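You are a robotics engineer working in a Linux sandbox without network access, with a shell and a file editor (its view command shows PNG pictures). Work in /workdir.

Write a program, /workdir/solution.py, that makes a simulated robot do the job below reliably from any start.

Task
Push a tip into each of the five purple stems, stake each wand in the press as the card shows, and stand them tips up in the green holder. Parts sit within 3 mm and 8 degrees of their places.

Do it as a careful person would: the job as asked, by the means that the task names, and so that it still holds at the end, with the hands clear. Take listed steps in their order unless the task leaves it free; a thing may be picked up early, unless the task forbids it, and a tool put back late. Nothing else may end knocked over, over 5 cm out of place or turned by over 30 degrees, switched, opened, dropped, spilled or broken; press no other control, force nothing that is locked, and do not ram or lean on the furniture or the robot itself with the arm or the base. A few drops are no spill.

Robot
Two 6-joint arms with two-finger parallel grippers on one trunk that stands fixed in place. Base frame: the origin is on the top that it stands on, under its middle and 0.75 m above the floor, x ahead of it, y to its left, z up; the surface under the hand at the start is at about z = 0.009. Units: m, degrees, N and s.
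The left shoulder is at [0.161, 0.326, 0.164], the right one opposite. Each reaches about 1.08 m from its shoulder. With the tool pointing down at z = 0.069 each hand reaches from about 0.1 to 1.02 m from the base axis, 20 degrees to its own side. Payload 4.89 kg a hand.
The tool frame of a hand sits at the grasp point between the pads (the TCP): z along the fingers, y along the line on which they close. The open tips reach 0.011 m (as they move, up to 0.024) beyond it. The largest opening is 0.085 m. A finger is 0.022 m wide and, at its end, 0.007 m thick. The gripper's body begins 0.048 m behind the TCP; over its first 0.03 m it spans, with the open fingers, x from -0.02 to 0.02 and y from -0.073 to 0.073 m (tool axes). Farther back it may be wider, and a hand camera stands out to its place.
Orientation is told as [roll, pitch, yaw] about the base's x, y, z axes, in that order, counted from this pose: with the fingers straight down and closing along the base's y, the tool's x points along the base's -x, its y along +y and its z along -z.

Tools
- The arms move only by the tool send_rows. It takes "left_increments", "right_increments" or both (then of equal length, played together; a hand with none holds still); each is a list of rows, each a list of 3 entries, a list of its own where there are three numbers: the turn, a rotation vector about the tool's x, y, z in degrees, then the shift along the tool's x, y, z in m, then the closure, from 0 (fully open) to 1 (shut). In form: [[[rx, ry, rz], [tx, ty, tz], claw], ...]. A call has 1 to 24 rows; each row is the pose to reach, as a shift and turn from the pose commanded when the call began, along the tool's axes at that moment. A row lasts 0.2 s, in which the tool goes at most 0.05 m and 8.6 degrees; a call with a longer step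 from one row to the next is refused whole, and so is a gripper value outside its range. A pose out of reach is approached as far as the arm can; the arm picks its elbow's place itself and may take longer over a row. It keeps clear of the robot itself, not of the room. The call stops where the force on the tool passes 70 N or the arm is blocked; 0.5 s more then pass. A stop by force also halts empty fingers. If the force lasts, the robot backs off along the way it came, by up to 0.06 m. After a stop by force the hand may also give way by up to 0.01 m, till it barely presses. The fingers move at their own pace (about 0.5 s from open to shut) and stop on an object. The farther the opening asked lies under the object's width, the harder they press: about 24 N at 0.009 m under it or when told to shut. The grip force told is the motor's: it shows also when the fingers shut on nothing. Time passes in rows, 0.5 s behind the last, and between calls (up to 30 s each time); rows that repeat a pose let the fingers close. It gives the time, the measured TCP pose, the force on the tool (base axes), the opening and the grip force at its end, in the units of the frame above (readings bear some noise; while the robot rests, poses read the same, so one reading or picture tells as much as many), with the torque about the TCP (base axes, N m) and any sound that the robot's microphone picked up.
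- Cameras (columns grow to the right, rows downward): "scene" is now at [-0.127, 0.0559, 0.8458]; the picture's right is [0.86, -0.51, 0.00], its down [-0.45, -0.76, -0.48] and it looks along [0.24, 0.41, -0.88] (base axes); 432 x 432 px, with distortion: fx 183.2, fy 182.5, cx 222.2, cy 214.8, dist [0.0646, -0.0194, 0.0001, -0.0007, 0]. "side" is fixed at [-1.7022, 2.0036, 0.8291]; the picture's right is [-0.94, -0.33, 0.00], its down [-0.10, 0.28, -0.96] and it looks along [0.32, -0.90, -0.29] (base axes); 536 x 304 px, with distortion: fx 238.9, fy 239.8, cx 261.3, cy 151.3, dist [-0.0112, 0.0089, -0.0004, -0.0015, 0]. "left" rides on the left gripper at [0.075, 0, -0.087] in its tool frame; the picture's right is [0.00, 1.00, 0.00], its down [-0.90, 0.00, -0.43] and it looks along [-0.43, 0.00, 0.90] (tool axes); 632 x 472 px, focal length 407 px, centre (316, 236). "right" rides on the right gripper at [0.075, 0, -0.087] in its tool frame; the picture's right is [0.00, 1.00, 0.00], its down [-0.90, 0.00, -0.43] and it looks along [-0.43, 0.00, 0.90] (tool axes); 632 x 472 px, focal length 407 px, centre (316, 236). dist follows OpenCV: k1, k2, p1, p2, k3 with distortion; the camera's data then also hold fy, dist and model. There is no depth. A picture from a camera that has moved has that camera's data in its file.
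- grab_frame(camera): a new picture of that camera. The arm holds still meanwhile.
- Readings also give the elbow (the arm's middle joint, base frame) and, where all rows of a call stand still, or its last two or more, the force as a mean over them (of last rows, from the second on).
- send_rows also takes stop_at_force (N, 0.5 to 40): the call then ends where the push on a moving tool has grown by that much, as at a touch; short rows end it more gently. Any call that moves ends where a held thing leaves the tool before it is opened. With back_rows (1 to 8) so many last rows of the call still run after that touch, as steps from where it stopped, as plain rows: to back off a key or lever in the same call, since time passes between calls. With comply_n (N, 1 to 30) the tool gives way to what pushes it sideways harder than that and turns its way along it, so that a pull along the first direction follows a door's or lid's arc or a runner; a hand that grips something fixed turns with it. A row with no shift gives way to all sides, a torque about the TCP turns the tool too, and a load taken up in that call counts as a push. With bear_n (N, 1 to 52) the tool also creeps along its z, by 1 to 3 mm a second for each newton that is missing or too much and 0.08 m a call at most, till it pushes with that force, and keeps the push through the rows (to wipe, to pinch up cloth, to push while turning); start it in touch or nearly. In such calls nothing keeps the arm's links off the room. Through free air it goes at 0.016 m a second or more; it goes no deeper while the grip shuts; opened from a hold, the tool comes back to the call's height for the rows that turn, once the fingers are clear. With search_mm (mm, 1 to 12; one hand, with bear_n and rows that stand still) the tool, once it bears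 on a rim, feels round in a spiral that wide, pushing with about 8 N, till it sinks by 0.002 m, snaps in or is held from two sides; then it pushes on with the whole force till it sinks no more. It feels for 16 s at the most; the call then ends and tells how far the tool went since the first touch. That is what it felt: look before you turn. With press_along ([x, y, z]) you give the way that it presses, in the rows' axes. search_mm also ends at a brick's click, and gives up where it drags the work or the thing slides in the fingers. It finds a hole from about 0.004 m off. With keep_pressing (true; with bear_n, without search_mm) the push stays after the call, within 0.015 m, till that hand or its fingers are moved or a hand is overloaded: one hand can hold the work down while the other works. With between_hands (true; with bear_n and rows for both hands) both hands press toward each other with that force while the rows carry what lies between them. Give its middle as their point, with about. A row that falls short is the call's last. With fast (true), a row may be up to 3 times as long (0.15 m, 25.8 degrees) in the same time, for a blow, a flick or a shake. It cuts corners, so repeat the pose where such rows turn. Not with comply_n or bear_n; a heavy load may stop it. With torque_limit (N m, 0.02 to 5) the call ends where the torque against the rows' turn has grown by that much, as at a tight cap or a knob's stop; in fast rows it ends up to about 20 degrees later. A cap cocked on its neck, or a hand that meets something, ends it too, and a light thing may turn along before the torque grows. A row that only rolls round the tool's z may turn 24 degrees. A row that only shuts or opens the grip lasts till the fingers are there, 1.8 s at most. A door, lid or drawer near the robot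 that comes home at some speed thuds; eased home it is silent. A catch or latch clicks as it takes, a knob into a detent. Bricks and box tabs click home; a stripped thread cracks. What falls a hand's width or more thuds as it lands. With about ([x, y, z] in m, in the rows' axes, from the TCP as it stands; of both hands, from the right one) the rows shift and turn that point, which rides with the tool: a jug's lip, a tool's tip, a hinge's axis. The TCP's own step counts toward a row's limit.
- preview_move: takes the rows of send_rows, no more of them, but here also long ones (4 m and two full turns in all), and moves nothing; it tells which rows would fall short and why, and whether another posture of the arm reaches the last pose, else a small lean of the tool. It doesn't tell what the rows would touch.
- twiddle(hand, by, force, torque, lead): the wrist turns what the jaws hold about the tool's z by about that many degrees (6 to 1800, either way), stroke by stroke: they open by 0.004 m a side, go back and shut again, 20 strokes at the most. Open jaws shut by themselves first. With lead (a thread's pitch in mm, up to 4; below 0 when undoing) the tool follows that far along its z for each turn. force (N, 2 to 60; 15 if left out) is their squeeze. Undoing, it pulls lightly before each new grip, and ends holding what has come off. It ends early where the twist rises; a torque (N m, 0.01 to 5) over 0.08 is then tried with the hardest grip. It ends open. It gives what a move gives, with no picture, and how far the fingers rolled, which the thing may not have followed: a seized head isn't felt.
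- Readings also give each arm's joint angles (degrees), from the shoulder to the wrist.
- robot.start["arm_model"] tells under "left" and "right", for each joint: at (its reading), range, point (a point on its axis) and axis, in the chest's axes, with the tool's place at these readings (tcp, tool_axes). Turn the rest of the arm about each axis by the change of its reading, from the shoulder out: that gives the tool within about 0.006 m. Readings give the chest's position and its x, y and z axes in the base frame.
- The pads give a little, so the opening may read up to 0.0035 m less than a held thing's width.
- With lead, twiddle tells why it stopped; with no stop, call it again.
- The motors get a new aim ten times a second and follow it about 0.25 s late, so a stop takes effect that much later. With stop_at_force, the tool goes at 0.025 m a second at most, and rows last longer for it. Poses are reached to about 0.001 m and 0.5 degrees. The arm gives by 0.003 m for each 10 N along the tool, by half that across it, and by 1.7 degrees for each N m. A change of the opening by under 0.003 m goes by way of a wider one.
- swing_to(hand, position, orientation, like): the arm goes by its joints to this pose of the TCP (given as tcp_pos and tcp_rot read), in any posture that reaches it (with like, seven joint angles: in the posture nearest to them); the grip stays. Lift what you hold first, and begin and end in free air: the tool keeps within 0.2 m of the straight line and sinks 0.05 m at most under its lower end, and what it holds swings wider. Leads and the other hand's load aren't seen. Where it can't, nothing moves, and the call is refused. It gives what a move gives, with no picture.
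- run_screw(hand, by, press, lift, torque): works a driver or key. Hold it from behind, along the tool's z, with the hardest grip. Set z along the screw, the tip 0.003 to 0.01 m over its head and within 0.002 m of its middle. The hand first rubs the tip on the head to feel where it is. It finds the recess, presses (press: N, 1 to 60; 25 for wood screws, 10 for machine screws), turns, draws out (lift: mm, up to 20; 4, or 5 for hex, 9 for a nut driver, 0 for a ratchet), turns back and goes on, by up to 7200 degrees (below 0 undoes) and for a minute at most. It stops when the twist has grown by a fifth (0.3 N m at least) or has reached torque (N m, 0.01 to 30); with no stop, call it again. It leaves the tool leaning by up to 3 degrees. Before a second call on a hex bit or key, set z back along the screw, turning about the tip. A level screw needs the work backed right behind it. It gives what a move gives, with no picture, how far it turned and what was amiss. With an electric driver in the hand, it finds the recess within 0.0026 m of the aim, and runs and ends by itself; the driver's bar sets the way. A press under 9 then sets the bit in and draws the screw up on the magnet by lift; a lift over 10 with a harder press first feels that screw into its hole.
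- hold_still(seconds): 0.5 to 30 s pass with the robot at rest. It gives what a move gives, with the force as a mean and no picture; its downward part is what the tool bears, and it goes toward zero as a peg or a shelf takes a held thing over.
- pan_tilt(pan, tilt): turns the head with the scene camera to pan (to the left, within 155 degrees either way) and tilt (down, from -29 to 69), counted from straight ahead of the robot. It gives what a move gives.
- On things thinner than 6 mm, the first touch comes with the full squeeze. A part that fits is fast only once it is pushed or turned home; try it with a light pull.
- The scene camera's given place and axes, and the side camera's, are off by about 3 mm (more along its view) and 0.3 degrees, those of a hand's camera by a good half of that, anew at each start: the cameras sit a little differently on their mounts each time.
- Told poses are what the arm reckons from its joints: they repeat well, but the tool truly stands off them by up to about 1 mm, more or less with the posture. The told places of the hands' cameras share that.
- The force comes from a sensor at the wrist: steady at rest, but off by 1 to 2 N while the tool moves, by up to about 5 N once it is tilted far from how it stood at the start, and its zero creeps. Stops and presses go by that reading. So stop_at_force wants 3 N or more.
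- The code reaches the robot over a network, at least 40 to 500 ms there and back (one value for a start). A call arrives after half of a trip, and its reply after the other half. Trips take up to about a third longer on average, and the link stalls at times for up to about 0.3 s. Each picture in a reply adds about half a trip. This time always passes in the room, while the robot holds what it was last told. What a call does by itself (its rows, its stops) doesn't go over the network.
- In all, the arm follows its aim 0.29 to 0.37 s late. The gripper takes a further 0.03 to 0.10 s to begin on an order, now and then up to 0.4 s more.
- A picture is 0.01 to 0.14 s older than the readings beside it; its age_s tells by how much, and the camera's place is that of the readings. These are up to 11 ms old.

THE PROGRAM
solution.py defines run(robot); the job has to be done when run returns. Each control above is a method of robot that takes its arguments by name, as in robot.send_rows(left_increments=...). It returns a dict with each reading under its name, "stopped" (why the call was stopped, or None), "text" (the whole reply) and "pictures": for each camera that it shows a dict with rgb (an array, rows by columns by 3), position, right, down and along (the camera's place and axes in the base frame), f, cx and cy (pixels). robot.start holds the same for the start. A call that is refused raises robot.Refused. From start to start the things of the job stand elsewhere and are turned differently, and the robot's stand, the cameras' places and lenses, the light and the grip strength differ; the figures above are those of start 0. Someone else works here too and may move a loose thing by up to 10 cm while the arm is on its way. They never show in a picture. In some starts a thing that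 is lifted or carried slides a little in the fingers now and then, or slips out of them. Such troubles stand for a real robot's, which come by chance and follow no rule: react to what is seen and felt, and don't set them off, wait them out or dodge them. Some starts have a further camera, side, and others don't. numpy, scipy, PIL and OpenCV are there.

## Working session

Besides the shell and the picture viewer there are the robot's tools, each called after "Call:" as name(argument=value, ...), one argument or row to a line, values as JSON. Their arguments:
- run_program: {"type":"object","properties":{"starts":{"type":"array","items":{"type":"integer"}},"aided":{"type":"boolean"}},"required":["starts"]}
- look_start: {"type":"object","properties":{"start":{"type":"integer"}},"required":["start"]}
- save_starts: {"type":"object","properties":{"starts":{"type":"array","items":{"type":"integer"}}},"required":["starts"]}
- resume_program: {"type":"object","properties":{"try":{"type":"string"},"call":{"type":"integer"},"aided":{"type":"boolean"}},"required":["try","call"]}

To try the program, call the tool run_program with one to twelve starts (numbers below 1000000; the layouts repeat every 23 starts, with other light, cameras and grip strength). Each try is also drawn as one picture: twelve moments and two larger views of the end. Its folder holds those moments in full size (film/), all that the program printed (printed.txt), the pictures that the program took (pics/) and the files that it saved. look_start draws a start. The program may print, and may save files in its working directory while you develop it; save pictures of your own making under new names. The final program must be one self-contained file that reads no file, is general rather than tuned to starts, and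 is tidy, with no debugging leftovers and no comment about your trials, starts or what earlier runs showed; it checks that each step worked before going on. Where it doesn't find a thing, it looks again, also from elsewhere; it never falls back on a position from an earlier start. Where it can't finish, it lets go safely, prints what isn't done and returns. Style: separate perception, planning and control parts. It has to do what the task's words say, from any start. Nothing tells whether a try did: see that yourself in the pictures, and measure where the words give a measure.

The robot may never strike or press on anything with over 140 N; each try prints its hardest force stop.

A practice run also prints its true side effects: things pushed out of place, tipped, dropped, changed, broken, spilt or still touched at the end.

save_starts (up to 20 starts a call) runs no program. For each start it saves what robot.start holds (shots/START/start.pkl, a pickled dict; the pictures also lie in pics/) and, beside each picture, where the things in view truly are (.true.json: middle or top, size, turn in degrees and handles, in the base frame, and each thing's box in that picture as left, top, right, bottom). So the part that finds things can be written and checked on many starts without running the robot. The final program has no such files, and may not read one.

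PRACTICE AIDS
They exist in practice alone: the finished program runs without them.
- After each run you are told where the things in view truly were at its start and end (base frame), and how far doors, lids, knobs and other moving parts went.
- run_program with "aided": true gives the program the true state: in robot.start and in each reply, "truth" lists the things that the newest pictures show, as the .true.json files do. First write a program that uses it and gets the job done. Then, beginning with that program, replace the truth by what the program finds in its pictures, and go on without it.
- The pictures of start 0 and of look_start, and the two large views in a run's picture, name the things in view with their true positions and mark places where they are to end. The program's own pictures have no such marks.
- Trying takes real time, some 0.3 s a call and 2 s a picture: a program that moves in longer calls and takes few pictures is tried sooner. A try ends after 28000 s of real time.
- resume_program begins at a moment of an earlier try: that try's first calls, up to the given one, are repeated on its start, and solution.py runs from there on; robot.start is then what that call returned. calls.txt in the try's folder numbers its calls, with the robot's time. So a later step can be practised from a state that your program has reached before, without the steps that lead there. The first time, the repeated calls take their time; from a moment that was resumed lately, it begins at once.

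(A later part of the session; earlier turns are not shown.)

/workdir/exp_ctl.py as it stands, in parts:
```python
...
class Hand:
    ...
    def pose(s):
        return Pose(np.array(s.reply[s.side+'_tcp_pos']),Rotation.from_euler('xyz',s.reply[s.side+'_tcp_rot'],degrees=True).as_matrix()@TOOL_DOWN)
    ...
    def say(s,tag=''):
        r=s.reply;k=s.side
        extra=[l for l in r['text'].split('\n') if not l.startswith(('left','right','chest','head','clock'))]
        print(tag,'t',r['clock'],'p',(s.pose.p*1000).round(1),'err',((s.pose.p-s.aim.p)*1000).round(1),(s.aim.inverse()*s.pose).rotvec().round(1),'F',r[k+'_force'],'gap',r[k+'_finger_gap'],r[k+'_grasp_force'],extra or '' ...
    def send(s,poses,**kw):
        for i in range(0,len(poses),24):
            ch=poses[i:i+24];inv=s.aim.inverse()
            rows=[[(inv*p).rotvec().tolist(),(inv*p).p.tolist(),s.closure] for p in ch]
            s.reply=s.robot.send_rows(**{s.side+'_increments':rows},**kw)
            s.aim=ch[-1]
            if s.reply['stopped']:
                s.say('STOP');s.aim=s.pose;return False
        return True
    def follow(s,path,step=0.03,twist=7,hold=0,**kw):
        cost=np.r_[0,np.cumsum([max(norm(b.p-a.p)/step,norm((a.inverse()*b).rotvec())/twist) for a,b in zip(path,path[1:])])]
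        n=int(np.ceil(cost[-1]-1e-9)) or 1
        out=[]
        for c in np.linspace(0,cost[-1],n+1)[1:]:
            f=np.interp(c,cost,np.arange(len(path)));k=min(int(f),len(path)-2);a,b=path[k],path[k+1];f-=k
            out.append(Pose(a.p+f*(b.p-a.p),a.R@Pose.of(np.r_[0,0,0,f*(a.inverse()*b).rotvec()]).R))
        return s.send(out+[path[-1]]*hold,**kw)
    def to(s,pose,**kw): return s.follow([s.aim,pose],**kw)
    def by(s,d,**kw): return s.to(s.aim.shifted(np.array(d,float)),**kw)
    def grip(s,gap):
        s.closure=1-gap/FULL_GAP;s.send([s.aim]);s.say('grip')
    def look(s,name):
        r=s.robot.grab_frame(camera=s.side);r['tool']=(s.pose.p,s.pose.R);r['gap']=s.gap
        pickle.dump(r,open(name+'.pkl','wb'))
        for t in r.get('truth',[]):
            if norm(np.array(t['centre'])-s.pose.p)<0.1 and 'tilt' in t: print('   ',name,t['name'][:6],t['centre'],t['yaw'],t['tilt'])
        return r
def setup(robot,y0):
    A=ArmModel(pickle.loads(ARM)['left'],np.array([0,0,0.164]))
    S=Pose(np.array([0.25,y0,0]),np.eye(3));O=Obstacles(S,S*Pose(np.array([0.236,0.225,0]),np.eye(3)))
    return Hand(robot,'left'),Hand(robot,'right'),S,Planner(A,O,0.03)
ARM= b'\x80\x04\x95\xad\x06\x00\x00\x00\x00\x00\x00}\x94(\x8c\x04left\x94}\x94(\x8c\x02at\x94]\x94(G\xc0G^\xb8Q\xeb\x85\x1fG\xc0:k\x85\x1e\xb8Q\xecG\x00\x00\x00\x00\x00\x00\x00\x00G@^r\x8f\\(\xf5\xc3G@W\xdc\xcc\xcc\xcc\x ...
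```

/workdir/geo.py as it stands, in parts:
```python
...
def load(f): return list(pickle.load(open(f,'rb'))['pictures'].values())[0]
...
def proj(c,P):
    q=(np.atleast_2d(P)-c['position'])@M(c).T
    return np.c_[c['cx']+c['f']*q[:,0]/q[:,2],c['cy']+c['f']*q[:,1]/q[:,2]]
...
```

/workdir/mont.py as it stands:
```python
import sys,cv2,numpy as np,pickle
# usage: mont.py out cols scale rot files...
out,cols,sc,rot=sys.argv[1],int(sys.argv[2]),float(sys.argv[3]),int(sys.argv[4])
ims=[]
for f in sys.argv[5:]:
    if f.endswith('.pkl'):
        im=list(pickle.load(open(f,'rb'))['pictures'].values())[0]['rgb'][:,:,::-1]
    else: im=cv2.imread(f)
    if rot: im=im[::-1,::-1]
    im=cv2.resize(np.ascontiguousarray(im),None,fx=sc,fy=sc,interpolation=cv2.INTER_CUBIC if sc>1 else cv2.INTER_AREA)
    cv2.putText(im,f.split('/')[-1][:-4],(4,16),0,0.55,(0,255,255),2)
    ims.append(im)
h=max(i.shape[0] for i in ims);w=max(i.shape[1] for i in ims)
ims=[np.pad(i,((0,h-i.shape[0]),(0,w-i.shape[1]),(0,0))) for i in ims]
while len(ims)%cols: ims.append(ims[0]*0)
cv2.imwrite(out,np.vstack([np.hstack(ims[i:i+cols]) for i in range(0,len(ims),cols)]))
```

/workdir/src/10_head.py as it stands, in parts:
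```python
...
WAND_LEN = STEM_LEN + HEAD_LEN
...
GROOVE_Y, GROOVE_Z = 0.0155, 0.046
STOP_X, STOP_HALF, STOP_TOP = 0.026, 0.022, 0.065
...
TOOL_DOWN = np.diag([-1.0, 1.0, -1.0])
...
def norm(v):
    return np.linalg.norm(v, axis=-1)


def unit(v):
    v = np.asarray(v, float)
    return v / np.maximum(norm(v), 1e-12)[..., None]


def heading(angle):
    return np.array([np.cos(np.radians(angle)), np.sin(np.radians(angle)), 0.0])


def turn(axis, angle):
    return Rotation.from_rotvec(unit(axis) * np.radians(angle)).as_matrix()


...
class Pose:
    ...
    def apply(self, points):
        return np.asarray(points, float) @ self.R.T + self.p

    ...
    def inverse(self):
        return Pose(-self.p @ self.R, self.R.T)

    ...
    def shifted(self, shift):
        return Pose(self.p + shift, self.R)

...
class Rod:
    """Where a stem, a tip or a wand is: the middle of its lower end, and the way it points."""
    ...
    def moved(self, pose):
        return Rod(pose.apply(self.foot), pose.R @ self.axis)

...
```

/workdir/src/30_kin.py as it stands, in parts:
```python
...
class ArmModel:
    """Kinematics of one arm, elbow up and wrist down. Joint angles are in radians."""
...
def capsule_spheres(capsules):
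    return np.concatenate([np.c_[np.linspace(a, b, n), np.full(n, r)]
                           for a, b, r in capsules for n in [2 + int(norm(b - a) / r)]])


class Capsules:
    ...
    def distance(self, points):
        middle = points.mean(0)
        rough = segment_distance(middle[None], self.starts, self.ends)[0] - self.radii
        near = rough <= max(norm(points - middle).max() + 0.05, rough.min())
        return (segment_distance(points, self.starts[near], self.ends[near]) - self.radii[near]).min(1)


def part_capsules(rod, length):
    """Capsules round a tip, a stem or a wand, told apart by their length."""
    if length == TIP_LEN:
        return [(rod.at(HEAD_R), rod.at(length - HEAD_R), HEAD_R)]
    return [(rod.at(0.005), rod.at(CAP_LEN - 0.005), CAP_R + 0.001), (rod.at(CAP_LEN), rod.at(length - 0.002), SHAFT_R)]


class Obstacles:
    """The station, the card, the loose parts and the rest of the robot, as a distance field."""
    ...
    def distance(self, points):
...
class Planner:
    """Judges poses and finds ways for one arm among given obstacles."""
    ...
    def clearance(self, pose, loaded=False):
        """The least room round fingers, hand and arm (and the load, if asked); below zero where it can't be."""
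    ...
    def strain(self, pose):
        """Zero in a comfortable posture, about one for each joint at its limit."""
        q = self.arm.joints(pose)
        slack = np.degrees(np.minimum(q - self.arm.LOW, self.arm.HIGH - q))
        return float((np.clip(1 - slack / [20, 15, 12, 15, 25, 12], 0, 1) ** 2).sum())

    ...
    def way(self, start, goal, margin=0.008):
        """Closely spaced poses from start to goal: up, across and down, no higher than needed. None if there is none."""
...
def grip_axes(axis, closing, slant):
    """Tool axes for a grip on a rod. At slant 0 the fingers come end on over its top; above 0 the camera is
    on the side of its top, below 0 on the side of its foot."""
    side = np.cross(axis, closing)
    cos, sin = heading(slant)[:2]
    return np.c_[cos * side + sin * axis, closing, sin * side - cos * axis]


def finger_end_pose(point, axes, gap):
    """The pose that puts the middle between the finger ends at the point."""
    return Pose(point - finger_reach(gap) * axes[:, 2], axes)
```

```bash
cd /workdir; R=runs/006_start2; head -20 $R/printed.txt | cut -c1-330; python mont.py v/a.png 2 0.8 1 $R/s_over.pkl $R/s_in.pkl
```

```text
hover t 10.2 p [329.  284.5 119.9] err [-1.  -0.5 -0.1] [-0.1  0.1  0. ] F [-0.3, -0.3, 0.6] gap 0.0212 0.1 
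rest t 11.2 p [329.3 284.8 119.9] err [-0.7 -0.2 -0.1] [0.1 0.  0. ] F [0.1, 0.0, 0.2] gap 0.0212 0.1 
rest t 12.3 p [329.3 284.8 119.9] err [-0.7 -0.2 -0.1] [0. 0. 0.] F [0.2, 0.0, 0.5] gap 0.0212 0.0 
rest t 13.3 p [329.3 284.8 119.9] err [-0.7 -0.2 -0.1] [0. 0. 0.] F [-0.1, -0.1, 0.1] gap 0.0212 0.0 
small t 14.4 p [330.4 284.8 119.6] err [ 0.1 -0.2 -0.4] [0. 0. 0.] F [0.5, 0.1, 0.0] gap 0.0212 0.1 
small t 15.4 p [330.3 284.8 119.6] err [-0.3 -0.2 -0.4] [0. 0. 0.] F [0.0, -0.1, -0.1] gap 0.0212 0.1 
small t 16.5 p [330.3 284.8 119.6] err [-0.3 -0.5 -0.4] [0. 0. 0.] F [0.1, 0.0, 0.1] gap 0.0212 0.0 
small t 17.6 p [330.3 284.8 119.6] err [-0.3 -0.2 -0.4] [0. 0. 0.] F [-0.3, -0.3, 0.0] gap 0.0212 0.1 
small t 18.6 p [330.3 284.8 119.6] err [ 0.3 -0.2 -0.4] [0. 0. 0.] F [-0.1, -0.4, 0.1] gap 0.0212 0.2 
STOP t 20.7 p [330.3 284.8  69.9] err [ 0.3 -0.2  7.9] [0.1 0.  0. ] F [-0.2, 0.4, 0.6] gap 0.0212 0.0 ['stops so far: 1, the hardest at 70 N', 'stopped in row 6 (left hand): the force on the tool passed its limit at 70 N (the readings are from after the stop); the commanded pose is now the measured one']
 t 20.7 p [330.3 284.8  69.9] err [0. 0. 0.] [0. 0. 0.] F [-0.2, 0.4, 0.6] gap 0.0212 0.0 ['stops so far: 1, the hardest at 70 N', 'stopped in row 6 (left hand): the force on the tool passed its limit at 70 N (the readings are from after the stop); the commanded pose is now the measured one']
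grip t 21.9 p [330.3 284.7  69.9] err [ 0.  -0.1  0. ] [0. 0. 0.] F [0.0, 0.0, 0.5] gap 0.0056 26.4 ['stops so far: 1, the hardest at 70 N']
 t 23.8 p [329.9 284.3 114.5] err [-0.4 -0.5 -0.4] [0. 0. 0.] F [0.3, -0.3, -0.2] gap 0.0056 26.2 ['stops so far: 1, the hardest at 70 N']
 t 26.5 p [394.7 355.2  89.3] err [0.7 0.2 1.3] [0.3 0.  0.1] F [-1.0, -1.3, 5.8] gap 0.0056 26.8 ['stops so far: 1, the hardest at 70 N']
    s_over purple [0.394, 0.354, 0.047] -169.0 3
    s_over doe fo [0.394, 0.425, 0.028] 90.0 0
STOP t 27.9 p [395.1 355.4  89.3] err [ 1.1  0.4 23.3] [ 0.2 -0.1  0. ] F [0.5, -0.6, 1.5] gap 0.0056 25.8 ['stops so far: 1, the hardest at 70 N', "stopped in row 3 (left hand): the force on the tool changed by as much as was asked; the commanded pose now lies on the row's line, as far along as the tool got"]
down t 27.9 p [395.1 355.4  89.3] err [0. 0. 0.] [0. 0. 0.] F [0.5, -0.6, 1.5] gap 0.0056 25.8 ['stops so far: 1, the hardest at 70 N', "stopped in row 3 (left hand): the force on the tool changed by as much as was asked; the commanded pose now lies on the row's line, as far along as the tool got"]
rest t 29.0 p [394.  355.2  89.4] err [-1.1 -0.2  0.1] [-0.1  0.1 -0. ] F [-0.2, -0.6, 0.2] gap 0.0056 26.6 ['stops so far: 1, the hardest at 70 N']
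grip t 30.2 p [393.9 355.2  89.3] err [-1.2 -0.2  0. ] [-0.1  0.1 -0. ] F [0.1, -0.4, -0.1] gap 0.02 0.2 ['stops so far: 1, the hardest at 70 N']
```

View /workdir/v/a.png

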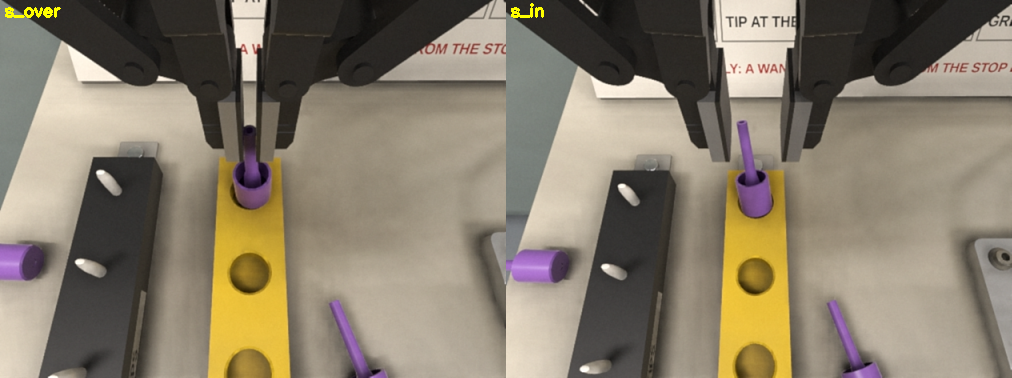

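```bash
cd /workdir; python - <<'EOF'
import re
s=open('exp_ctl.py').read()
s=s.replace("s.say('STOP');s.aim=s.pose;return False","""s.say('STOP')
                if 'line' in s.reply['stopped']:
                    a=inv.inverse();d=unit(ch[-1].p-a.p);s.aim=Pose(a.p+d*((s.pose.p-a.p)@d),a.R)
                else: s.aim=s.pose
                return False""")
s=s.replace("extra or '')","[e[:70] for e in extra] or '')")
s+='''
def best(PL,cands,f=lambda c:[c]):
    sc=[min(min(PL.clearance(p) for p in f(c)),0.008) for c in cands]
    sc=[v-0.004*max(PL.strain(p) for p in f(c)) if v>0 else v for v,c in zip(sc,cands)]
    k=int(np.argmax(sc));print('best',k,sc[k]);return cands[k]
def settle(L,goal):
    for i in range(4):
        e=goal.p-L.pose.p
        if norm(e[:2])<0.0003: break
        L.by(e*0.7)
    L.say('settled %d'%i)
'''
open('exp_ctl.py','w').write(s)
exec(open('src/10_head.py').read()+open('src/30_kin.py').read()+s)
A=ArmModel(pickle.loads(ARM)['left'],np.array([0,0,0.164]))
S=Pose(np.array([0.25,0.07,0]),np.eye(3));PL=Planner(A,Obstacles(S,S*Pose(np.array([0.236,0.225,0]),np.eye(3))),0.0212)
for z in (0.08,0.075,0.07,0.065): print(z,PL.clearance(Pose(np.array([0.33,0.285,z]),TOOL_DOWN)))
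EOF
cat src/10_head.py src/30_kin.py exp_ctl.py > solution.py; cat >> solution.py <<'EOF'
def run(robot):
    L,Rr,S,PL=setup(robot,0.07)
    D=TOOL_DOWN;P=lambda *a:Pose(np.array(a),D)
    Rr.to(P(0.35,-0.5,0.35))
    L.closure=0.75
    g=best(PL,[finger_end_pose(np.array([0.33,0.285,0.036]),grip_axes(Z,heading(a),0),0.006) for a in range(0,360,15)])
    L.follow(PL.way(L.aim,g.shifted(0.04*Z),0.02));L.say('hover')
    L.to(g,step=0.01,stop_at_force=8);L.say()
    L.grip(0);L.by([0,0,0.045],step=0.01);L.say()
    L.follow(PL.way(L.aim,P(0.394,0.355,0.105)))
    L.to(P(0.394,0.355,0.084),step=0.01,hold=1);settle(L,P(0.394,0.355,0.084));L.look('s_over')
    L.by([0,0,-0.022],step=0.002,stop_at_force=4);L.say('down')
    L.send([L.aim]);L.say('rest')
    L.grip(0.02);L.to(P(0.394,0.355,0.108),step=0.01,hold=2);L.say();L.look('s_in')
    L.to(P(0.394,0.425,0.1));L.to(P(0.394,0.425,0.052),step=0.01,hold=2);settle(L,P(0.394,0.425,0.052));L.grip(0)
    L.by([0,0,0.056],step=0.006);L.to(P(0.394,0.355,0.108),step=0.015);L.to(P(0.394,0.355,0.102),hold=2);settle(L,P(0.394,0.355,0.102));L.look('t_over')
    for i in range(16):
        L.by([0,0,-0.001]);L.say('push')
        if L.reply['left_force'][2]>18:break
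    L.look('t_in')
EOF
```

```text
0.08 0.0027353485295615832
0.075 -0.0017029892008352749
0.07 -0.005708677972652991
0.065 -0.008704474882076138
```

Call:
run_program(
  starts=[2],
  aided=true,
)

```text
start 2: the program ran to its end; ended at 66 s after 46 calls; force stops 0; side effects: batch wand/cap is still touched; picture: runs/007_start2/film.png
truly, at the start (base frame, m): purple stem middle [0.33, 0.285, 0.027], turned -170.0 degrees; purple stem middle [0.314, 0.306, 0.009], turned -72.0 degrees; purple stem middle [0.267, 0.454, 0.027], turned 0.0 degrees; purple stem middle [0.154, 0.337, 0.009], turned 107.0 degrees; purple stem middle [0.36, 0.492, 0.009], turned 178.0 degrees; batch press air lever middle [0.486, -0.13, 0.044], turned to 0.0 degrees (shut 90.0, open 0.0); staking card middle [0.575, 0.294, 0.12], turned -90.0 degrees; second light switch rocker middle [0.686, 0.337, 0.443], turned to 7.0 degrees (shut -7.0, open 7.0); light switch rocker middle [0.686, 0.364, 0.443], turned to 7.0 degrees (shut -7.0, open 7.0); batch press trigger middle [0.213, 0.073, 0.035], slid to -0.0 (shut 0.0, open 0.003)
truly, at the end (base frame, m): purple stem middle [0.395, 0.355, 0.037], turned -79.0 degrees; purple stem middle [0.314, 0.306, 0.009], turned -72.0 degrees; purple stem middle [0.267, 0.454, 0.027], turned 0.0 degrees; purple stem middle [0.154, 0.337, 0.009], turned 107.0 degrees; purple stem middle [0.36, 0.492, 0.009], turned 178.0 degrees; doe foot tip middle [0.31, 0.425, 0.028], turned 90.0 degrees; doe foot tip middle [0.352, 0.425, 0.028], turned 90.0 degrees; doe foot tip middle [0.395, 0.355, 0.071], turned 90.0 degrees; staking card middle [0.575, 0.294, 0.12], turned -90.0 degrees; batch press trigger middle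 [0.213, 0.073, 0.035], slid to -0.0 (shut 0.0, open 0.003); sample set leaflet middle [0.249, 0.258, -0.207], turned -90.0 degrees
truly, parts that move: batch press air lever turns from 90 (shut) to 0 (open) degrees: 0 at the start, 0 to 0 on the way, 0 at the end; second light switch rocker turns from -7 (shut) to 7 (open) degrees: 7 at the start, 7 to 7 on the way, 7 at the end; light switch rocker turns from -7 (shut) to 7 (open) degrees: 7 at the start, 7 to 7 on the way, 7 at the end; batch press trigger slides from 0 (shut) to 3 (open) mm: -0 at the start, -0 to -0 on the way, -0 at the end
y as much']
down t 27.8 p [394.2 355.7  71.8] err [-0.1  0.4  0. ] [ 0.1 -0.2  0.1] F [0.1, -0.5, 0.9] gap 0.0056 25.9 ['stopped in row 8 (left hand): the force on the tool changed by as much']
rest t 28.8 p [394.2 355.7  71.8] err [-0.1  0.4  0. ] [ 0.1 -0.2  0.1] F [-0.2, -0.1, 0.5] gap 0.0056 26.6 
grip t 30.1 p [394.2 355.7  71.8] err [-0.1  0.4  0. ] [ 0.1 -0.2  0.1] F [-0.1, -0.8, 0.0] gap 0.02 0.0 
 t 32.1 p [393.5 355.  107.8] err [-0.5  0.  -0.2] [ 0.1 -0.2  0.1] F [0.4, -0.6, -0.4] gap 0.02 0.0 
    s_in purple [0.394, 0.355, 0.038] -79.0 0
settled 3 t 40.3 p [394.4 425.7  52.3] err [-0.   0.4  0.4] [ 0.1 -0.2  0.1] F [-0.2, -0.2, 0.2] gap 0.02 0.0 
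grip t 41.5 p [394.4 425.6  52.3] err [-0.   0.3  0.4] [ 0.1 -0.2  0.1] F [-0.3, -1.1, 0.2] gap 0.0056 26.3 
settled 3 t 51.9 p [393.2 354.9 101.7] err [-0.9 -0.2  0.4] [ 0.1 -0.2  0.1] F [0.6, -0.5, 1.2] gap 0.0056 25.9 
    t_over purple [0.394, 0.355, 0.038] -79.0 1
    t_over doe fo [0.393, 0.355, 0.077] 90.0 0
push t 53.2 p [393.7 355.  100.9] err [-0.4 -0.1  0.6] [ 0.1 -0.2  0.1] F [0.2, -0.2, 1.3] gap 0.0056 26.4 
push t 54.2 p [393.7 354.9 100.3] err [-0.4 -0.2  1. ] [ 0.1 -0.2  0.1] F [0.0, -0.5, 1.7] gap 0.0056 25.9 
push t 55.3 p [393.8 354.9  99.4] err [-0.3 -0.2  1.1] [ 0.1 -0.2  0.1] F [0.6, -0.3, 2.3] gap 0.0056 26.6 
push t 56.3 p [393.7 355.1  98.1] err [-0.4 -0.   0.8] [ 0.1 -0.2  0.1] F [0.2, -0.3, 1.8] gap 0.0056 26.1 ['heard: snap']
push t 57.4 p [393.7 354.9  97.2] err [-0.4 -0.2  0.9] [ 0.1 -0.2  0.1] F [0.3, 0.0, 1.5] gap 0.0056 26.0 
push t 58.5 p [393.9 354.9  96.6] err [-0.2 -0.2  1.3] [ 0.1 -0.2  0.1] F [0.2, -0.3, 2.6] gap 0.0056 26.3 
push t 59.5 p [394.1 354.9  96.2] err [-0.  -0.2  1.9] [ 0.1 -0.3  0.1] F [0.2, -0.5, 4.7] gap 0.0056 25.8 
push t 60.5 p [394.5 355.1  95.8] err [ 0.4 -0.   2.5] [ 0.1 -0.3  0.1] F [-0.2, -0.4, 7.5] gap 0.0056 25.9 
push t 61.6 p [394.1 355.   95.7] err [-0.  -0.1  3.4] [ 0.  -0.3  0.1] F [0.2, -0.2, 8.4] gap 0.0056 26.0 
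push t 62.6 p [394.4 355.   95.6] err [ 0.3 -0.1  4.3] [ 0.  -0.4  0.1] F [-0.1, -0.2, 11.0] gap 0.0056 25.9 
push t 63.7 p [394.4 355.   95.5] err [ 0.3 -0.1  5.2] [ 0.  -0.4  0.1] F [-0.4, -0.5, 13.2] gap 0.0056 26.6 
push t 64.8 p [394.7 355.1  95.4] err [ 0.6 -0.   6.1] [ 0.  -0.5  0.1] F [-0.1, -0.4, 16.0] gap 0.0056 25.9 
push t 65.8 p [395.4 355.2  95.5] err [1.3 0.1 7.2] [ 0.  -0.5  0.1] F [-0.2, -0.3, 18.5] gap 0.0056 25.9 
    t_in purple [0.395, 0.355, 0.037] -79.0 1
    t_in doe fo [0.395, 0.355, 0.071] 90.0 0
```

```bash
cd /workdir; cat src/10_head.py src/30_kin.py exp_ctl.py > solution.py; cat >> solution.py <<'EOF'
def run(robot):
    L,Rr,S,PL=setup(robot,0.07)
    D=TOOL_DOWN;P=lambda *a:Pose(np.array(a),D)
    L.aim=P(0.3941,0.3551,0.0883)
    L.by([0,0,0.008]);L.say();L.look('unload')
    L.by([0,0,0.005]);L.say();L.look('pull')
    L.by([0,0,-0.005]);L.grip(0.02);L.by([0,0,0.04],hold=1);L.look('free')
    g=best(PL,[finger_end_pose(np.array([0.394,0.355,0.0105+0.034]),grip_axes(Z,heading(a),45),0.006) for a in range(0,360,15)],lambda c:[c,c.shifted(0.06*Z),c.shifted(-0.04*c.R[:,2])])
    L.follow(PL.way(L.aim,g.shifted(-0.05*g.R[:,2]+0.06*Z),0.02));L.to(g.shifted(-0.04*g.R[:,2]),hold=1);L.look('w0')
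    L.to(g,step=0.01,stop_at_force=8);L.say();L.grip(0)
    held=Rod(np.array([0.394,0.355,0.0105]),Z).moved(L.pose.inverse())
    L.by([0,0,0.06],step=0.01,hold=1);L.look('w1')
    R=grip_axes(X,-Y,45);print(R.round(2),held)
    foot=S.apply([STOP_X-WAND_LEN-0.014,GROOVE_Y,GROOVE_Z])
    t=Pose(foot-R@held.foot,R);print(PL.clearance(t))
    L.follow(PL.way(L.aim,t.shifted(0.06*Z),0.03),hold=1);L.look('w2')
    L.to(t.shifted(0.012*Z),step=0.01,hold=1);settle(L,t.shifted(0.012*Z));L.look('w3')
    Rr.to(Pose(np.array([0.24,0.04,0.16]),turn(Z,90)@turn(Y,-10)@D).shifted(-0.12*Y+0.04*Z),hold=1);Rr.look('r0')
    for i in range(7):
        L.by([0,0,-0.002]);L.say('low')
        if L.reply['left_force'][2]>3:break
    L.look('w4');Rr.look('r1')
    L.grip(0.03);L.by([0,0,0.03],step=0.01,hold=1);L.look('w5');Rr.look('r2')
EOF
```

```text
(no output)
```

Call:
resume_program(
  try="007_start2",
  call=46,
  aided=true,
)

```text
start 2: the program crashed; ended at 84 s after 15 calls; force stops 0; side effects: batch wand is still touched; picture: runs/008_start2/film.png
truly, at the start (base frame, m): purple stem middle [0.33, 0.285, 0.027], turned -170.0 degrees; purple stem middle [0.314, 0.306, 0.009], turned -72.0 degrees; purple stem middle [0.267, 0.454, 0.027], turned 0.0 degrees; purple stem middle [0.154, 0.337, 0.009], turned 107.0 degrees; purple stem middle [0.36, 0.492, 0.009], turned 178.0 degrees; batch press air lever middle [0.486, -0.13, 0.044], turned to 0.0 degrees (shut 90.0, open 0.0); staking card middle [0.575, 0.294, 0.12], turned -90.0 degrees; second light switch rocker middle [0.686, 0.337, 0.443], turned to 7.0 degrees (shut -7.0, open 7.0); light switch rocker middle [0.686, 0.364, 0.443], turned to 7.0 degrees (shut -7.0, open 7.0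); batch press trigger middle [0.213, 0.073, 0.035], slid to -0.0 (shut 0.0, open 0.003)
truly, at the end (base frame, m): purple stem middle [0.394, 0.354, 0.099], turned -79.0 degrees; purple stem middle [0.314, 0.306, 0.009], turned -72.0 degrees; purple stem middle [0.267, 0.454, 0.027], turned 0.0 degrees; purple stem middle [0.154, 0.337, 0.009], turned 107.0 degrees; purple stem middle [0.36, 0.492, 0.009], turned 178.0 degrees; doe foot tip middle [0.226, 0.425, 0.028], turned 90.0 degrees; doe foot tip middle [0.268, 0.425, 0.028], turned 90.0 degrees; doe foot tip middle [0.31, 0.425, 0.028], turned 90.0 degrees; doe foot tip middle [0.352, 0.425, 0.028], turned 90.0 degrees; doe foot tip middle [0.394, 0.354, 0.133], turned 90.0 degrees; staking card middle [0.575, 0.294, 0.12], turned -90.0 degrees; batch press trigger middle [0.213, 0.073, 0.035], slid to -0.0 (shut 0.0, open 0.003); sample set leaflet middle [0.249, 0.258, -0.207], turned -90.0 degrees; second light switch rocker middle [0.686, 0.337, 0.443], turned to 7.0 degrees (shut -7.0, open 7.0); light switch rocker middle [0.686, 0.364, 0.443], turned to 7.0 degrees (shut -7.0, open 7.0)
truly, parts that move: batch press air lever turns from 90 (shut) to 0 (open) degrees: 0 at the start, 0 to 0 on the way, 0 at the end; second light switch rocker turns from -7 (shut) to 7 (open) degrees: 7 at the start, 7 to 7 on the way, 7 at the end; light switch rocker turns from -7 (shut) to 7 (open) degrees: 7 at the start, 7 to 7 on the way, 7 at the end; batch press trigger slides from 0 (shut) to 3 (open) mm: -0 at the start, -0 to -0 on the way, -0 at the end
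 t 67.1 p [393.2 354.6  96.8] err [-0.9 -0.5  0.5] [ 0.1 -0.2  0.1] F [0.2, -0.8, 0.0] gap 0.0056 25.7 
    unload purple [0.393, 0.355, 0.038] -79.0 2
    unload doe fo [0.393, 0.355, 0.073] 90.0 0
 t 68.4 p [393.6 354.8 101.3] err [-0.5 -0.3  0. ] [ 0.1 -0.2  0.1] F [-0.1, -0.4, -0.2] gap 0.0056 26.2 
    pull purple [0.393, 0.355, 0.043] -79.0 0
    pull doe fo [0.393, 0.355, 0.077] 90.0 0
grip t 70.9 p [393.4 354.6  96.5] err [-0.7 -0.5  0.2] [ 0.1 -0.2  0.1] F [-0.1, 0.1, 0.1] gap 0.02 0.1 
    free purple [0.394, 0.355, 0.038] -79.0 0
    free doe fo [0.394, 0.355, 0.073] 90.0 0
best 1 0.008
    w0 purple [0.394, 0.355, 0.038] -79.0 0
    w0 doe fo [0.394, 0.355, 0.073] 90.0 0
 t 80.5 p [397.9 338.4  61.9] err [-0.6  0.1  0.1] [-0.1  0.1  0. ] F [0.7, -0.8, 1.6] gap 0.02 0.0 
grip t 81.8 p [397.9 338.4  61.8] err [-0.6  0.1  0. ] [-0.1  0.1  0. ] F [0.9, -0.1, 1.5] gap 0.0056 26.2 
    w1 purple [0.394, 0.354, 0.099] -79.0 0
    w1 doe fo [0.394, 0.354, 0.133] 90.0 0
[[ 0.71 -0.   -0.71]
 [ 0.   -1.    0.  ]
 [-0.71 -0.   -0.71]] Rod(foot=array([-0.02430713,  0.00044501,  0.04828484]), axis=array([ 0.70833984,  0.00123198, -0.7058705 ]))
0.0003059728538583415
Traceback (most recent call last):
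  File "solution.py", line 515, in run
    L.follow(PL.way(L.aim,t.shifted(0.06*Z),0.03),hold=1);L.look('w2')
    ~~~~~~~~^^^^^^^^^^^^^^^^^^^^^^^^^^^^^^^^^^^^^^^^^^^^^
  File "solution.py", line 467, in follow
    cost=np.r_[0,np.cumsum([max(norm(b.p-a.p)/step,norm((a.inverse()*b).rotvec())/twist) for a,b in zip(path,path[1:])])]
                                                                                                             ~~~~^^^^
TypeError: 'NoneType' object is not subscriptable
```

```bash
cd /workdir; cat src/10_head.py src/30_kin.py exp_ctl.py > solution.py; cat >> solution.py <<'EOF'
def run(robot):
    L,Rr,S,PL=setup(robot,0.07)
    D=TOOL_DOWN;P=lambda *a:Pose(np.array(a),D)
    held=Rod(np.array([0.394,0.3545,0.0715]),Z).moved(L.pose.inverse())
    R=grip_axes(X,-Y,45)
    foot=S.apply([STOP_X-WAND_LEN-0.014,GROOVE_Y,GROOVE_Z])
    t=Pose(foot-R@(held.foot*[1,0,1]),R)
    L.follow(PL.way(L.aim,t.shifted(0.06*Z),0.012),hold=1);L.look('w2')
    L.to(t.shifted(0.012*Z),step=0.01,hold=1);settle(L,t.shifted(0.012*Z));L.look('w3')
    Rr.to(Pose(np.array([0.20,-0.12,0.25]),turn(Z,75)@turn(Y,-20)@D),hold=1)
    Rr.to(Pose(np.array([0.20,-0.02,0.135]),turn(Z,75)@turn(Y,-20)@D),hold=1,stop_at_force=10);Rr.look('r0')
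    for i in range(7):
        L.by([0,0,-0.002]);L.say('low')
        if L.reply['left_force'][2]>3.5:break
    L.look('w4');Rr.look('r1')
    L.grip(0.03);L.by([0,0,0.03],step=0.01,hold=1);L.look('w5');Rr.look('r2')
EOF
tail -3 runs/008_start2/calls.txt
```

```text
59 81.8 s send_rows
60 84.0 s send_rows
61 84.2 s grab_frame
```

Call:
resume_program(
  try="008_start2",
  call=61,
  aided=true,
)

```text
start 2: the program ran to its end; ended at 119 s after 23 calls; force stops 0; side effects: none; picture: runs/009_start2/film.png
truly, at the start (base frame, m): purple stem middle [0.33, 0.285, 0.027], turned -170.0 degrees; purple stem middle [0.314, 0.306, 0.009], turned -72.0 degrees; purple stem middle [0.267, 0.454, 0.027], turned 0.0 degrees; purple stem middle [0.154, 0.337, 0.009], turned 107.0 degrees; purple stem middle [0.36, 0.492, 0.009], turned 178.0 degrees; batch press air lever middle [0.486, -0.13, 0.044], turned to 0.0 degrees (shut 90.0, open 0.0); staking card middle [0.575, 0.294, 0.12], turned -90.0 degrees; second light switch rocker middle [0.686, 0.337, 0.443], turned to 7.0 degrees (shut -7.0, open 7.0); light switch rocker middle [0.686, 0.364, 0.443], turned to 7.0 degrees (shut -7.0, open 7.0); batch press trigger middle [0.213, 0.073, 0.035], slid to -0.0 (shut 0.0, open 0.003)
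truly, at the end (base frame, m): purple stem middle [0.275, 0.102, 0.019], turned -15.0 degrees; purple stem middle [0.314, 0.306, 0.009], turned -72.0 degrees; purple stem middle [0.267, 0.454, 0.027], turned 0.0 degrees; purple stem middle [0.154, 0.337, 0.009], turned 107.0 degrees; purple stem middle [0.36, 0.492, 0.009], turned 178.0 degrees; doe foot tip middle [0.226, 0.425, 0.028], turned 90.0 degrees; doe foot tip middle [0.268, 0.425, 0.028], turned 90.0 degrees; doe foot tip middle [0.31, 0.425, 0.028], turned 90.0 degrees; batch press trigger middle [0.213, 0.073, 0.035], slid to -0.0 (shut 0.0, open 0.003); left staking pin middle [0.25, 0.139, 0.046], slid to -0.0 (shut 0.0, open 0.006); right staking pin middle [0.25, 0.006, 0.046], slid to -0.0 (shut 0.0, open 0.006); batch press air lever middle [0.486, -0.13, 0.044], turned to 0.0 degrees (shut 90.0, open 0.0); staking card middle [0.575, 0.294, 0.12], turned -90.0 degrees; sample set leaflet middle [0.249, 0.258, -0.207], turned -90.0 degrees
truly, parts that move: batch press air lever turns from 90 (shut) to 0 (open) degrees: 0 at the start, 0 to 0 on the way, 0 at the end; second light switch rocker turns from -7 (shut) to 7 (open) degrees: 7 at the start, 7 to 7 on the way, 7 at the end; light switch rocker turns from -7 (shut) to 7 (open) degrees: 7 at the start, 7 to 7 on the way, 7 at the end; batch press trigger slides from 0 (shut) to 3 (open) mm: -0 at the start, -0 to -0 on the way, -0 at the end; left staking pin slides from 0 (shut) to 6 (open) mm: -0 at the start, -0 to -0 on the way, -0 at the end; right staking pin slides from 0 (shut) to 6 (open) mm: -0 at the start, -0 to -0 on the way, -0 at the end
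STOP t 88.4 p [284.3 159.4 142.6] err [47.6 73.9 19.9] [  9.2  12.7 -33.9] F [0.9, -1.4, 0.2] gap 0.0 22.3 ['heard: thud', 'stopped in row 17 (left hand): the held thing left the tool; the comma']
settled 3 t 96.3 p [236.9  85.8  74.6] err [ 0.5  0.6 -0.6] [ 0.1  0.1 -0.1] F [0.5, -1.5, -0.5] gap 0.0 23.2 
    w3 purple [0.275, 0.102, 0.019] -15.0 90
low t 109.0 p [236.9  85.7  72.6] err [ 0.5  0.5 -0.6] [ 0.1  0.1 -0.1] F [0.2, -1.0, -0.6] gap 0.0 22.5 
low t 110.1 p [236.8  85.7  70.4] err [ 0.4  0.5 -0.8] [ 0.1 -0.  -0.1] F [0.8, -1.3, -0.1] gap 0.0 22.1 
low t 111.1 p [236.8  85.9  68.4] err [ 0.4  0.7 -0.8] [ 0.1 -0.  -0.1] F [0.9, -1.0, -0.4] gap 0.0 22.8 
low t 112.2 p [236.9  85.7  66.1] err [ 0.5  0.5 -1.1] [ 0.1  0.1 -0.1] F [0.8, -1.3, 0.0] gap 0.0 22.9 
low t 113.2 p [236.9  85.7  64.7] err [ 0.5  0.5 -0.5] [ 0.1  0.1 -0.1] F [0.7, -1.4, -0.4] gap 0.0 22.7 
low t 114.3 p [236.9  85.7  63.6] err [0.5 0.5 0.4] [ 0.1 -0.  -0.1] F [-0.6, -1.3, 3.6] gap 0.0 22.5 
    w4 purple [0.275, 0.102, 0.019] -15.0 90
grip t 116.6 p [236.7  85.7  63.6] err [0.3 0.5 0.4] [ 0.1 -0.  -0.1] F [-0.1, -1.0, -0.3] gap 0.0301 0.1 
    w5 purple [0.275, 0.102, 0.019] -15.0 90
```

```bash
cd /workdir; python - <<'EOF'
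exec(open('src/10_head.py').read()+open('src/30_kin.py').read()+open('exp_ctl.py').read())
A=ArmModel(pickle.loads(ARM)['left'],np.array([0,0,0.164]))
S=Pose(np.array([0.25,0.07,0]),np.eye(3));O=Obstacles(S,S*Pose(np.array([0.236,0.225,0]),np.eye(3)));PL=Planner(A,O,0.03)
P0=Pose(*pickle.load(open('runs/008_start2/w1.pkl','rb'))['tool'])
held=Rod(np.array([0.394,0.3545,0.0715]),Z).moved(P0.inverse());R=grip_axes(X,-Y,45)
t=Pose(S.apply([STOP_X-WAND_LEN-0.014,GROOVE_Y,GROOVE_Z])-R@(held.foot*[1,0,1]),R)
w=PL.way(P0,t.shifted(0.06*Z),0.012);ld=capsule_spheres(part_capsules(held,WAND_LEN))
for p in w[::4]: print((p.p*1000).round(),round(1000*(O.distance(p.apply(ld[:,:3]))-ld[:,3]).min(),1))
EOF
R=runs/009_start2; python mont.py v/a.png 3 0.9 1 runs/008_start2/{free,w0,w1}.pkl $R/{w2,w3,r2}.pkl
```

```text
[398. 338. 122.] 46.5
[398. 338. 142.] 66.7
[385. 319. 142.] 66.6
[368. 292. 142.] 44.4
[351. 265. 142.] 15.3
[334. 239. 142.] 1.6
[317. 212. 142.] -2.3
[300. 185. 142.] -8.0
[283. 159. 142.] 15.3
[266. 132. 142.] 36.4
[249. 105. 142.] 54.5
[237.  86. 142.] 59.9
[237.  86. 122.] 40.9
```

View /workdir/v/a.png

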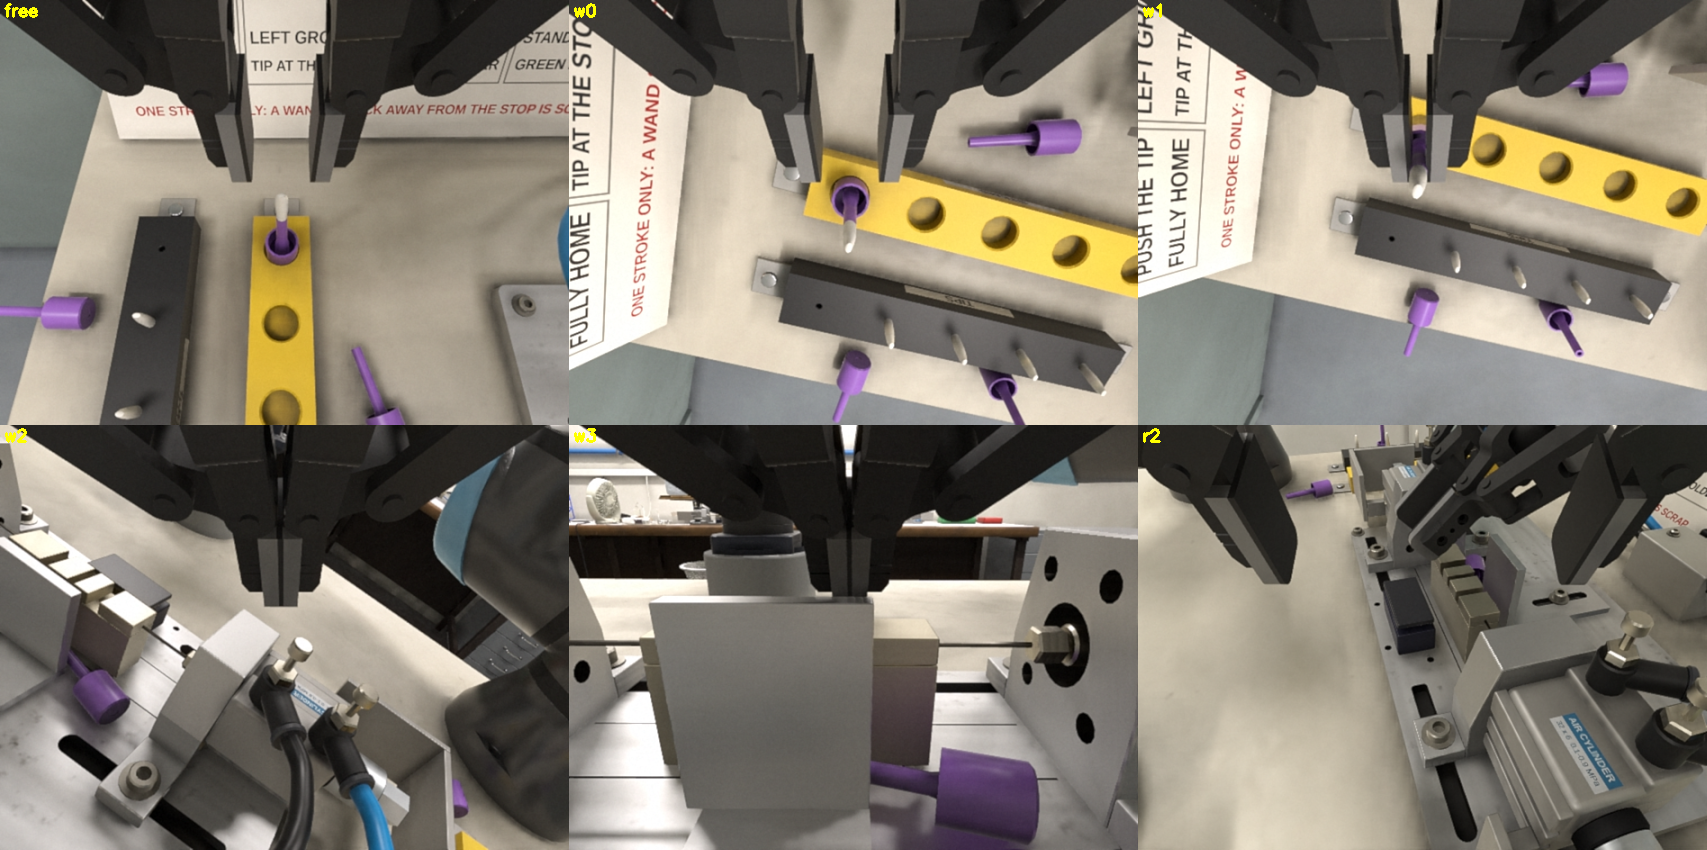

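```bash
cd /workdir; cat src/10_head.py src/30_kin.py exp_ctl.py > solution.py; cat >> solution.py <<'EOF'
def run(robot):
    L,Rr,S,PL=setup(robot,0.07)
    D=TOOL_DOWN;P=lambda *a:Pose(np.array(a),D)
    held=Rod(np.array([0.394,0.3545,0.0715]),Z).moved(L.pose.inverse())
    PL=Planner(PL.arm,PL.obstacles,0.006,part_capsules(held,WAND_LEN))
    R=grip_axes(X,-Y,45)
    foot=S.apply([STOP_X-WAND_LEN-0.016,GROOVE_Y,GROOVE_Z])
    t=Pose(foot-R@(held.foot*[1,0,1]),R)
    L.follow(PL.way(L.aim,t.shifted(0.06*Z),0.012),hold=1);L.look('w2')
    L.to(t.shifted(0.010*Z),step=0.01,hold=1);settle(L,t.shifted(0.010*Z))
    Rr.to(Pose(np.array([0.20,-0.12,0.25]),turn(Z,75)@turn(Y,-20)@D),hold=1)
    Rr.to(Pose(np.array([0.20,0.0,0.12]),turn(Z,75)@turn(Y,-20)@D),hold=1);Rr.look('r0')
    for i in range(9):
        L.by([0,0,-0.0015]);L.say('low')
        if L.reply['left_force'][2]>1.5:break
    Rr.look('r1')
    L.grip(0.032);L.by([0,0,0.03],step=0.01,hold=1);L.look('w5');Rr.look('r2')
EOF
```

```text
(no output)
```

Call:
resume_program(
  try="008_start2",
  call=61,
  aided=true,
)

```text
start 2: the program ran to its end; ended at 117 s after 24 calls; force stops 0; side effects: none; picture: runs/010_start2/film.png
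truly, at the start (base frame, m): purple stem middle [0.33, 0.285, 0.027], turned -170.0 degrees; purple stem middle [0.314, 0.306, 0.009], turned -72.0 degrees; purple stem middle [0.267, 0.454, 0.027], turned 0.0 degrees; purple stem middle [0.154, 0.337, 0.009], turned 107.0 degrees; purple stem middle [0.36, 0.492, 0.009], turned 178.0 degrees; batch press air lever middle [0.486, -0.13, 0.044], turned to 0.0 degrees (shut 90.0, open 0.0); staking card middle [0.575, 0.294, 0.12], turned -90.0 degrees; second light switch rocker middle [0.686, 0.337, 0.443], turned to 7.0 degrees (shut -7.0, open 7.0); light switch rocker middle [0.686, 0.364, 0.443], turned to 7.0 degrees (shut -7.0, open 7.0); batch press trigger middle [0.213, 0.073, 0.035], slid to -0.0 (shut 0.0, open 0.003)
truly, at the end (base frame, m): purple stem middle [0.209, 0.083, 0.046], turned -86.0 degrees; purple stem middle [0.314, 0.306, 0.009], turned -72.0 degrees; purple stem middle [0.267, 0.454, 0.027], turned 0.0 degrees; purple stem middle [0.154, 0.337, 0.009], turned 107.0 degrees; purple stem middle [0.36, 0.492, 0.009], turned 178.0 degrees; doe foot tip middle [0.226, 0.425, 0.028], turned 90.0 degrees; doe foot tip middle [0.268, 0.425, 0.028], turned 90.0 degrees; doe foot tip middle [0.31, 0.425, 0.028], turned 90.0 degrees; doe foot tip middle [0.244, 0.085, 0.046], turned 90.0 degrees; batch press trigger middle [0.213, 0.073, 0.035], slid to -0.0 (shut 0.0, open 0.003); left staking pin middle [0.25, 0.139, 0.046], slid to -0.0 (shut 0.0, open 0.006); right staking pin middle [0.25, 0.006, 0.046], slid to -0.0 (shut 0.0, open 0.006); batch press air lever middle [0.486, -0.13, 0.044], turned to 0.0 degrees (shut 90.0, open 0.0); sample set leaflet middle [0.249, 0.258, -0.207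], turned -90.0 degrees; staking card middle [0.575, 0.294, 0.12], turned -90.0 degrees
truly, parts that move: batch press air lever turns from 90 (shut) to 0 (open) degrees: 0 at the start, 0 to 0 on the way, 0 at the end; second light switch rocker turns from -7 (shut) to 7 (open) degrees: 7 at the start, 7 to 7 on the way, 7 at the end; light switch rocker turns from -7 (shut) to 7 (open) degrees: 7 at the start, 7 to 7 on the way, 7 at the end; batch press trigger slides from 0 (shut) to 3 (open) mm: -0 at the start, -0 to 1.5 on the way, -0 at the end; left staking pin slides from 0 (shut) to 6 (open) mm: -0 at the start, -0 to 4.7 on the way, -0 at the end; right staking pin slides from 0 (shut) to 6 (open) mm: -0 at the start, -0 to 5.4 on the way, -0 at the end
    w2 purple [0.211, 0.085, 0.106] 89.0 90
    w2 doe fo [0.246, 0.085, 0.106] -90.0 90
settled 3 t 97.7 p [234.8  86.2  72.5] err [ 0.1 -0.1 -0.5] [-0.2 -0.   0.1] F [0.5, -1.5, -0.8] gap 0.0056 25.7 
low t 105.3 p [234.8  86.1  71.6] err [ 0.1 -0.2  0.1] [-0.2 -0.   0.1] F [1.0, -0.8, -0.5] gap 0.0056 25.8 
low t 106.4 p [234.7  86.2  70. ] err [ 0.  -0.1 -0. ] [-0.2 -0.   0.1] F [0.6, -0.9, -0.3] gap 0.0056 26.0 
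low t 107.4 p [234.9  86.2  68.9] err [ 0.2 -0.1  0.4] [-0.2 -0.   0.1] F [0.7, -1.5, -0.6] gap 0.0056 26.1 
low t 108.5 p [234.7  86.2  66.7] err [ 0.  -0.1 -0.3] [-0.2 -0.   0.2] F [0.3, -1.5, -0.3] gap 0.0056 26.2 
low t 109.5 p [234.9  86.1  65.6] err [ 0.2 -0.2  0.1] [-0.2 -0.   0.1] F [0.8, -1.5, -0.7] gap 0.0056 25.7 
low t 110.6 p [234.9  86.2  63.4] err [ 0.2 -0.1 -0.6] [-0.2 -0.   0.1] F [0.4, -1.6, 0.0] gap 0.0056 26.4 
low t 111.6 p [234.9  85.9  62.7] err [ 0.2 -0.4  0.2] [-0.2 -0.1  0.1] F [0.7, -1.7, 1.2] gap 0.0056 26.5 
low t 112.7 p [234.8  85.7  62.1] err [ 0.1 -0.6  1.1] [-0.3 -0.1  0.1] F [-0.4, -1.8, 5.4] gap 0.0056 26.1 
grip t 114.6 p [234.8  85.7  62.1] err [ 0.1 -0.6  1.1] [-0.2 -0.1  0.1] F [0.3, -1.3, -0.2] gap 0.032 0.1 
    w5 purple [0.209, 0.083, 0.046] -86.0 90
    w5 doe fo [0.244, 0.085, 0.046] 90.0 89
```

```bash
cd /workdir; tail -2 runs/010_start2/calls.txt; python - <<'EOF'
from geo import *
R='runs/010_start2/'
ims=[]
for n in ('r0','r1','r2','w5'):
    c=load(R+n+'.pkl');u,v=proj(c,[0.235,0.08,0.046])[0].astype(int);v=np.clip(v,85,387)
    im=c['rgb'][v-85:v+85,u-135:u+135][::-1,::-1,::-1]
    ims.append(cv2.resize((255*(im/255)**0.7).astype(np.uint8),None,fx=2.6,fy=2.6,interpolation=cv2.INTER_CUBIC))
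cv2.imwrite('v/a.png',np.vstack([np.hstack(ims[:2]),np.hstack(ims[2:])]))
EOF
```

```text
84 116.4 s grab_frame
85 116.6 s grab_frame
```

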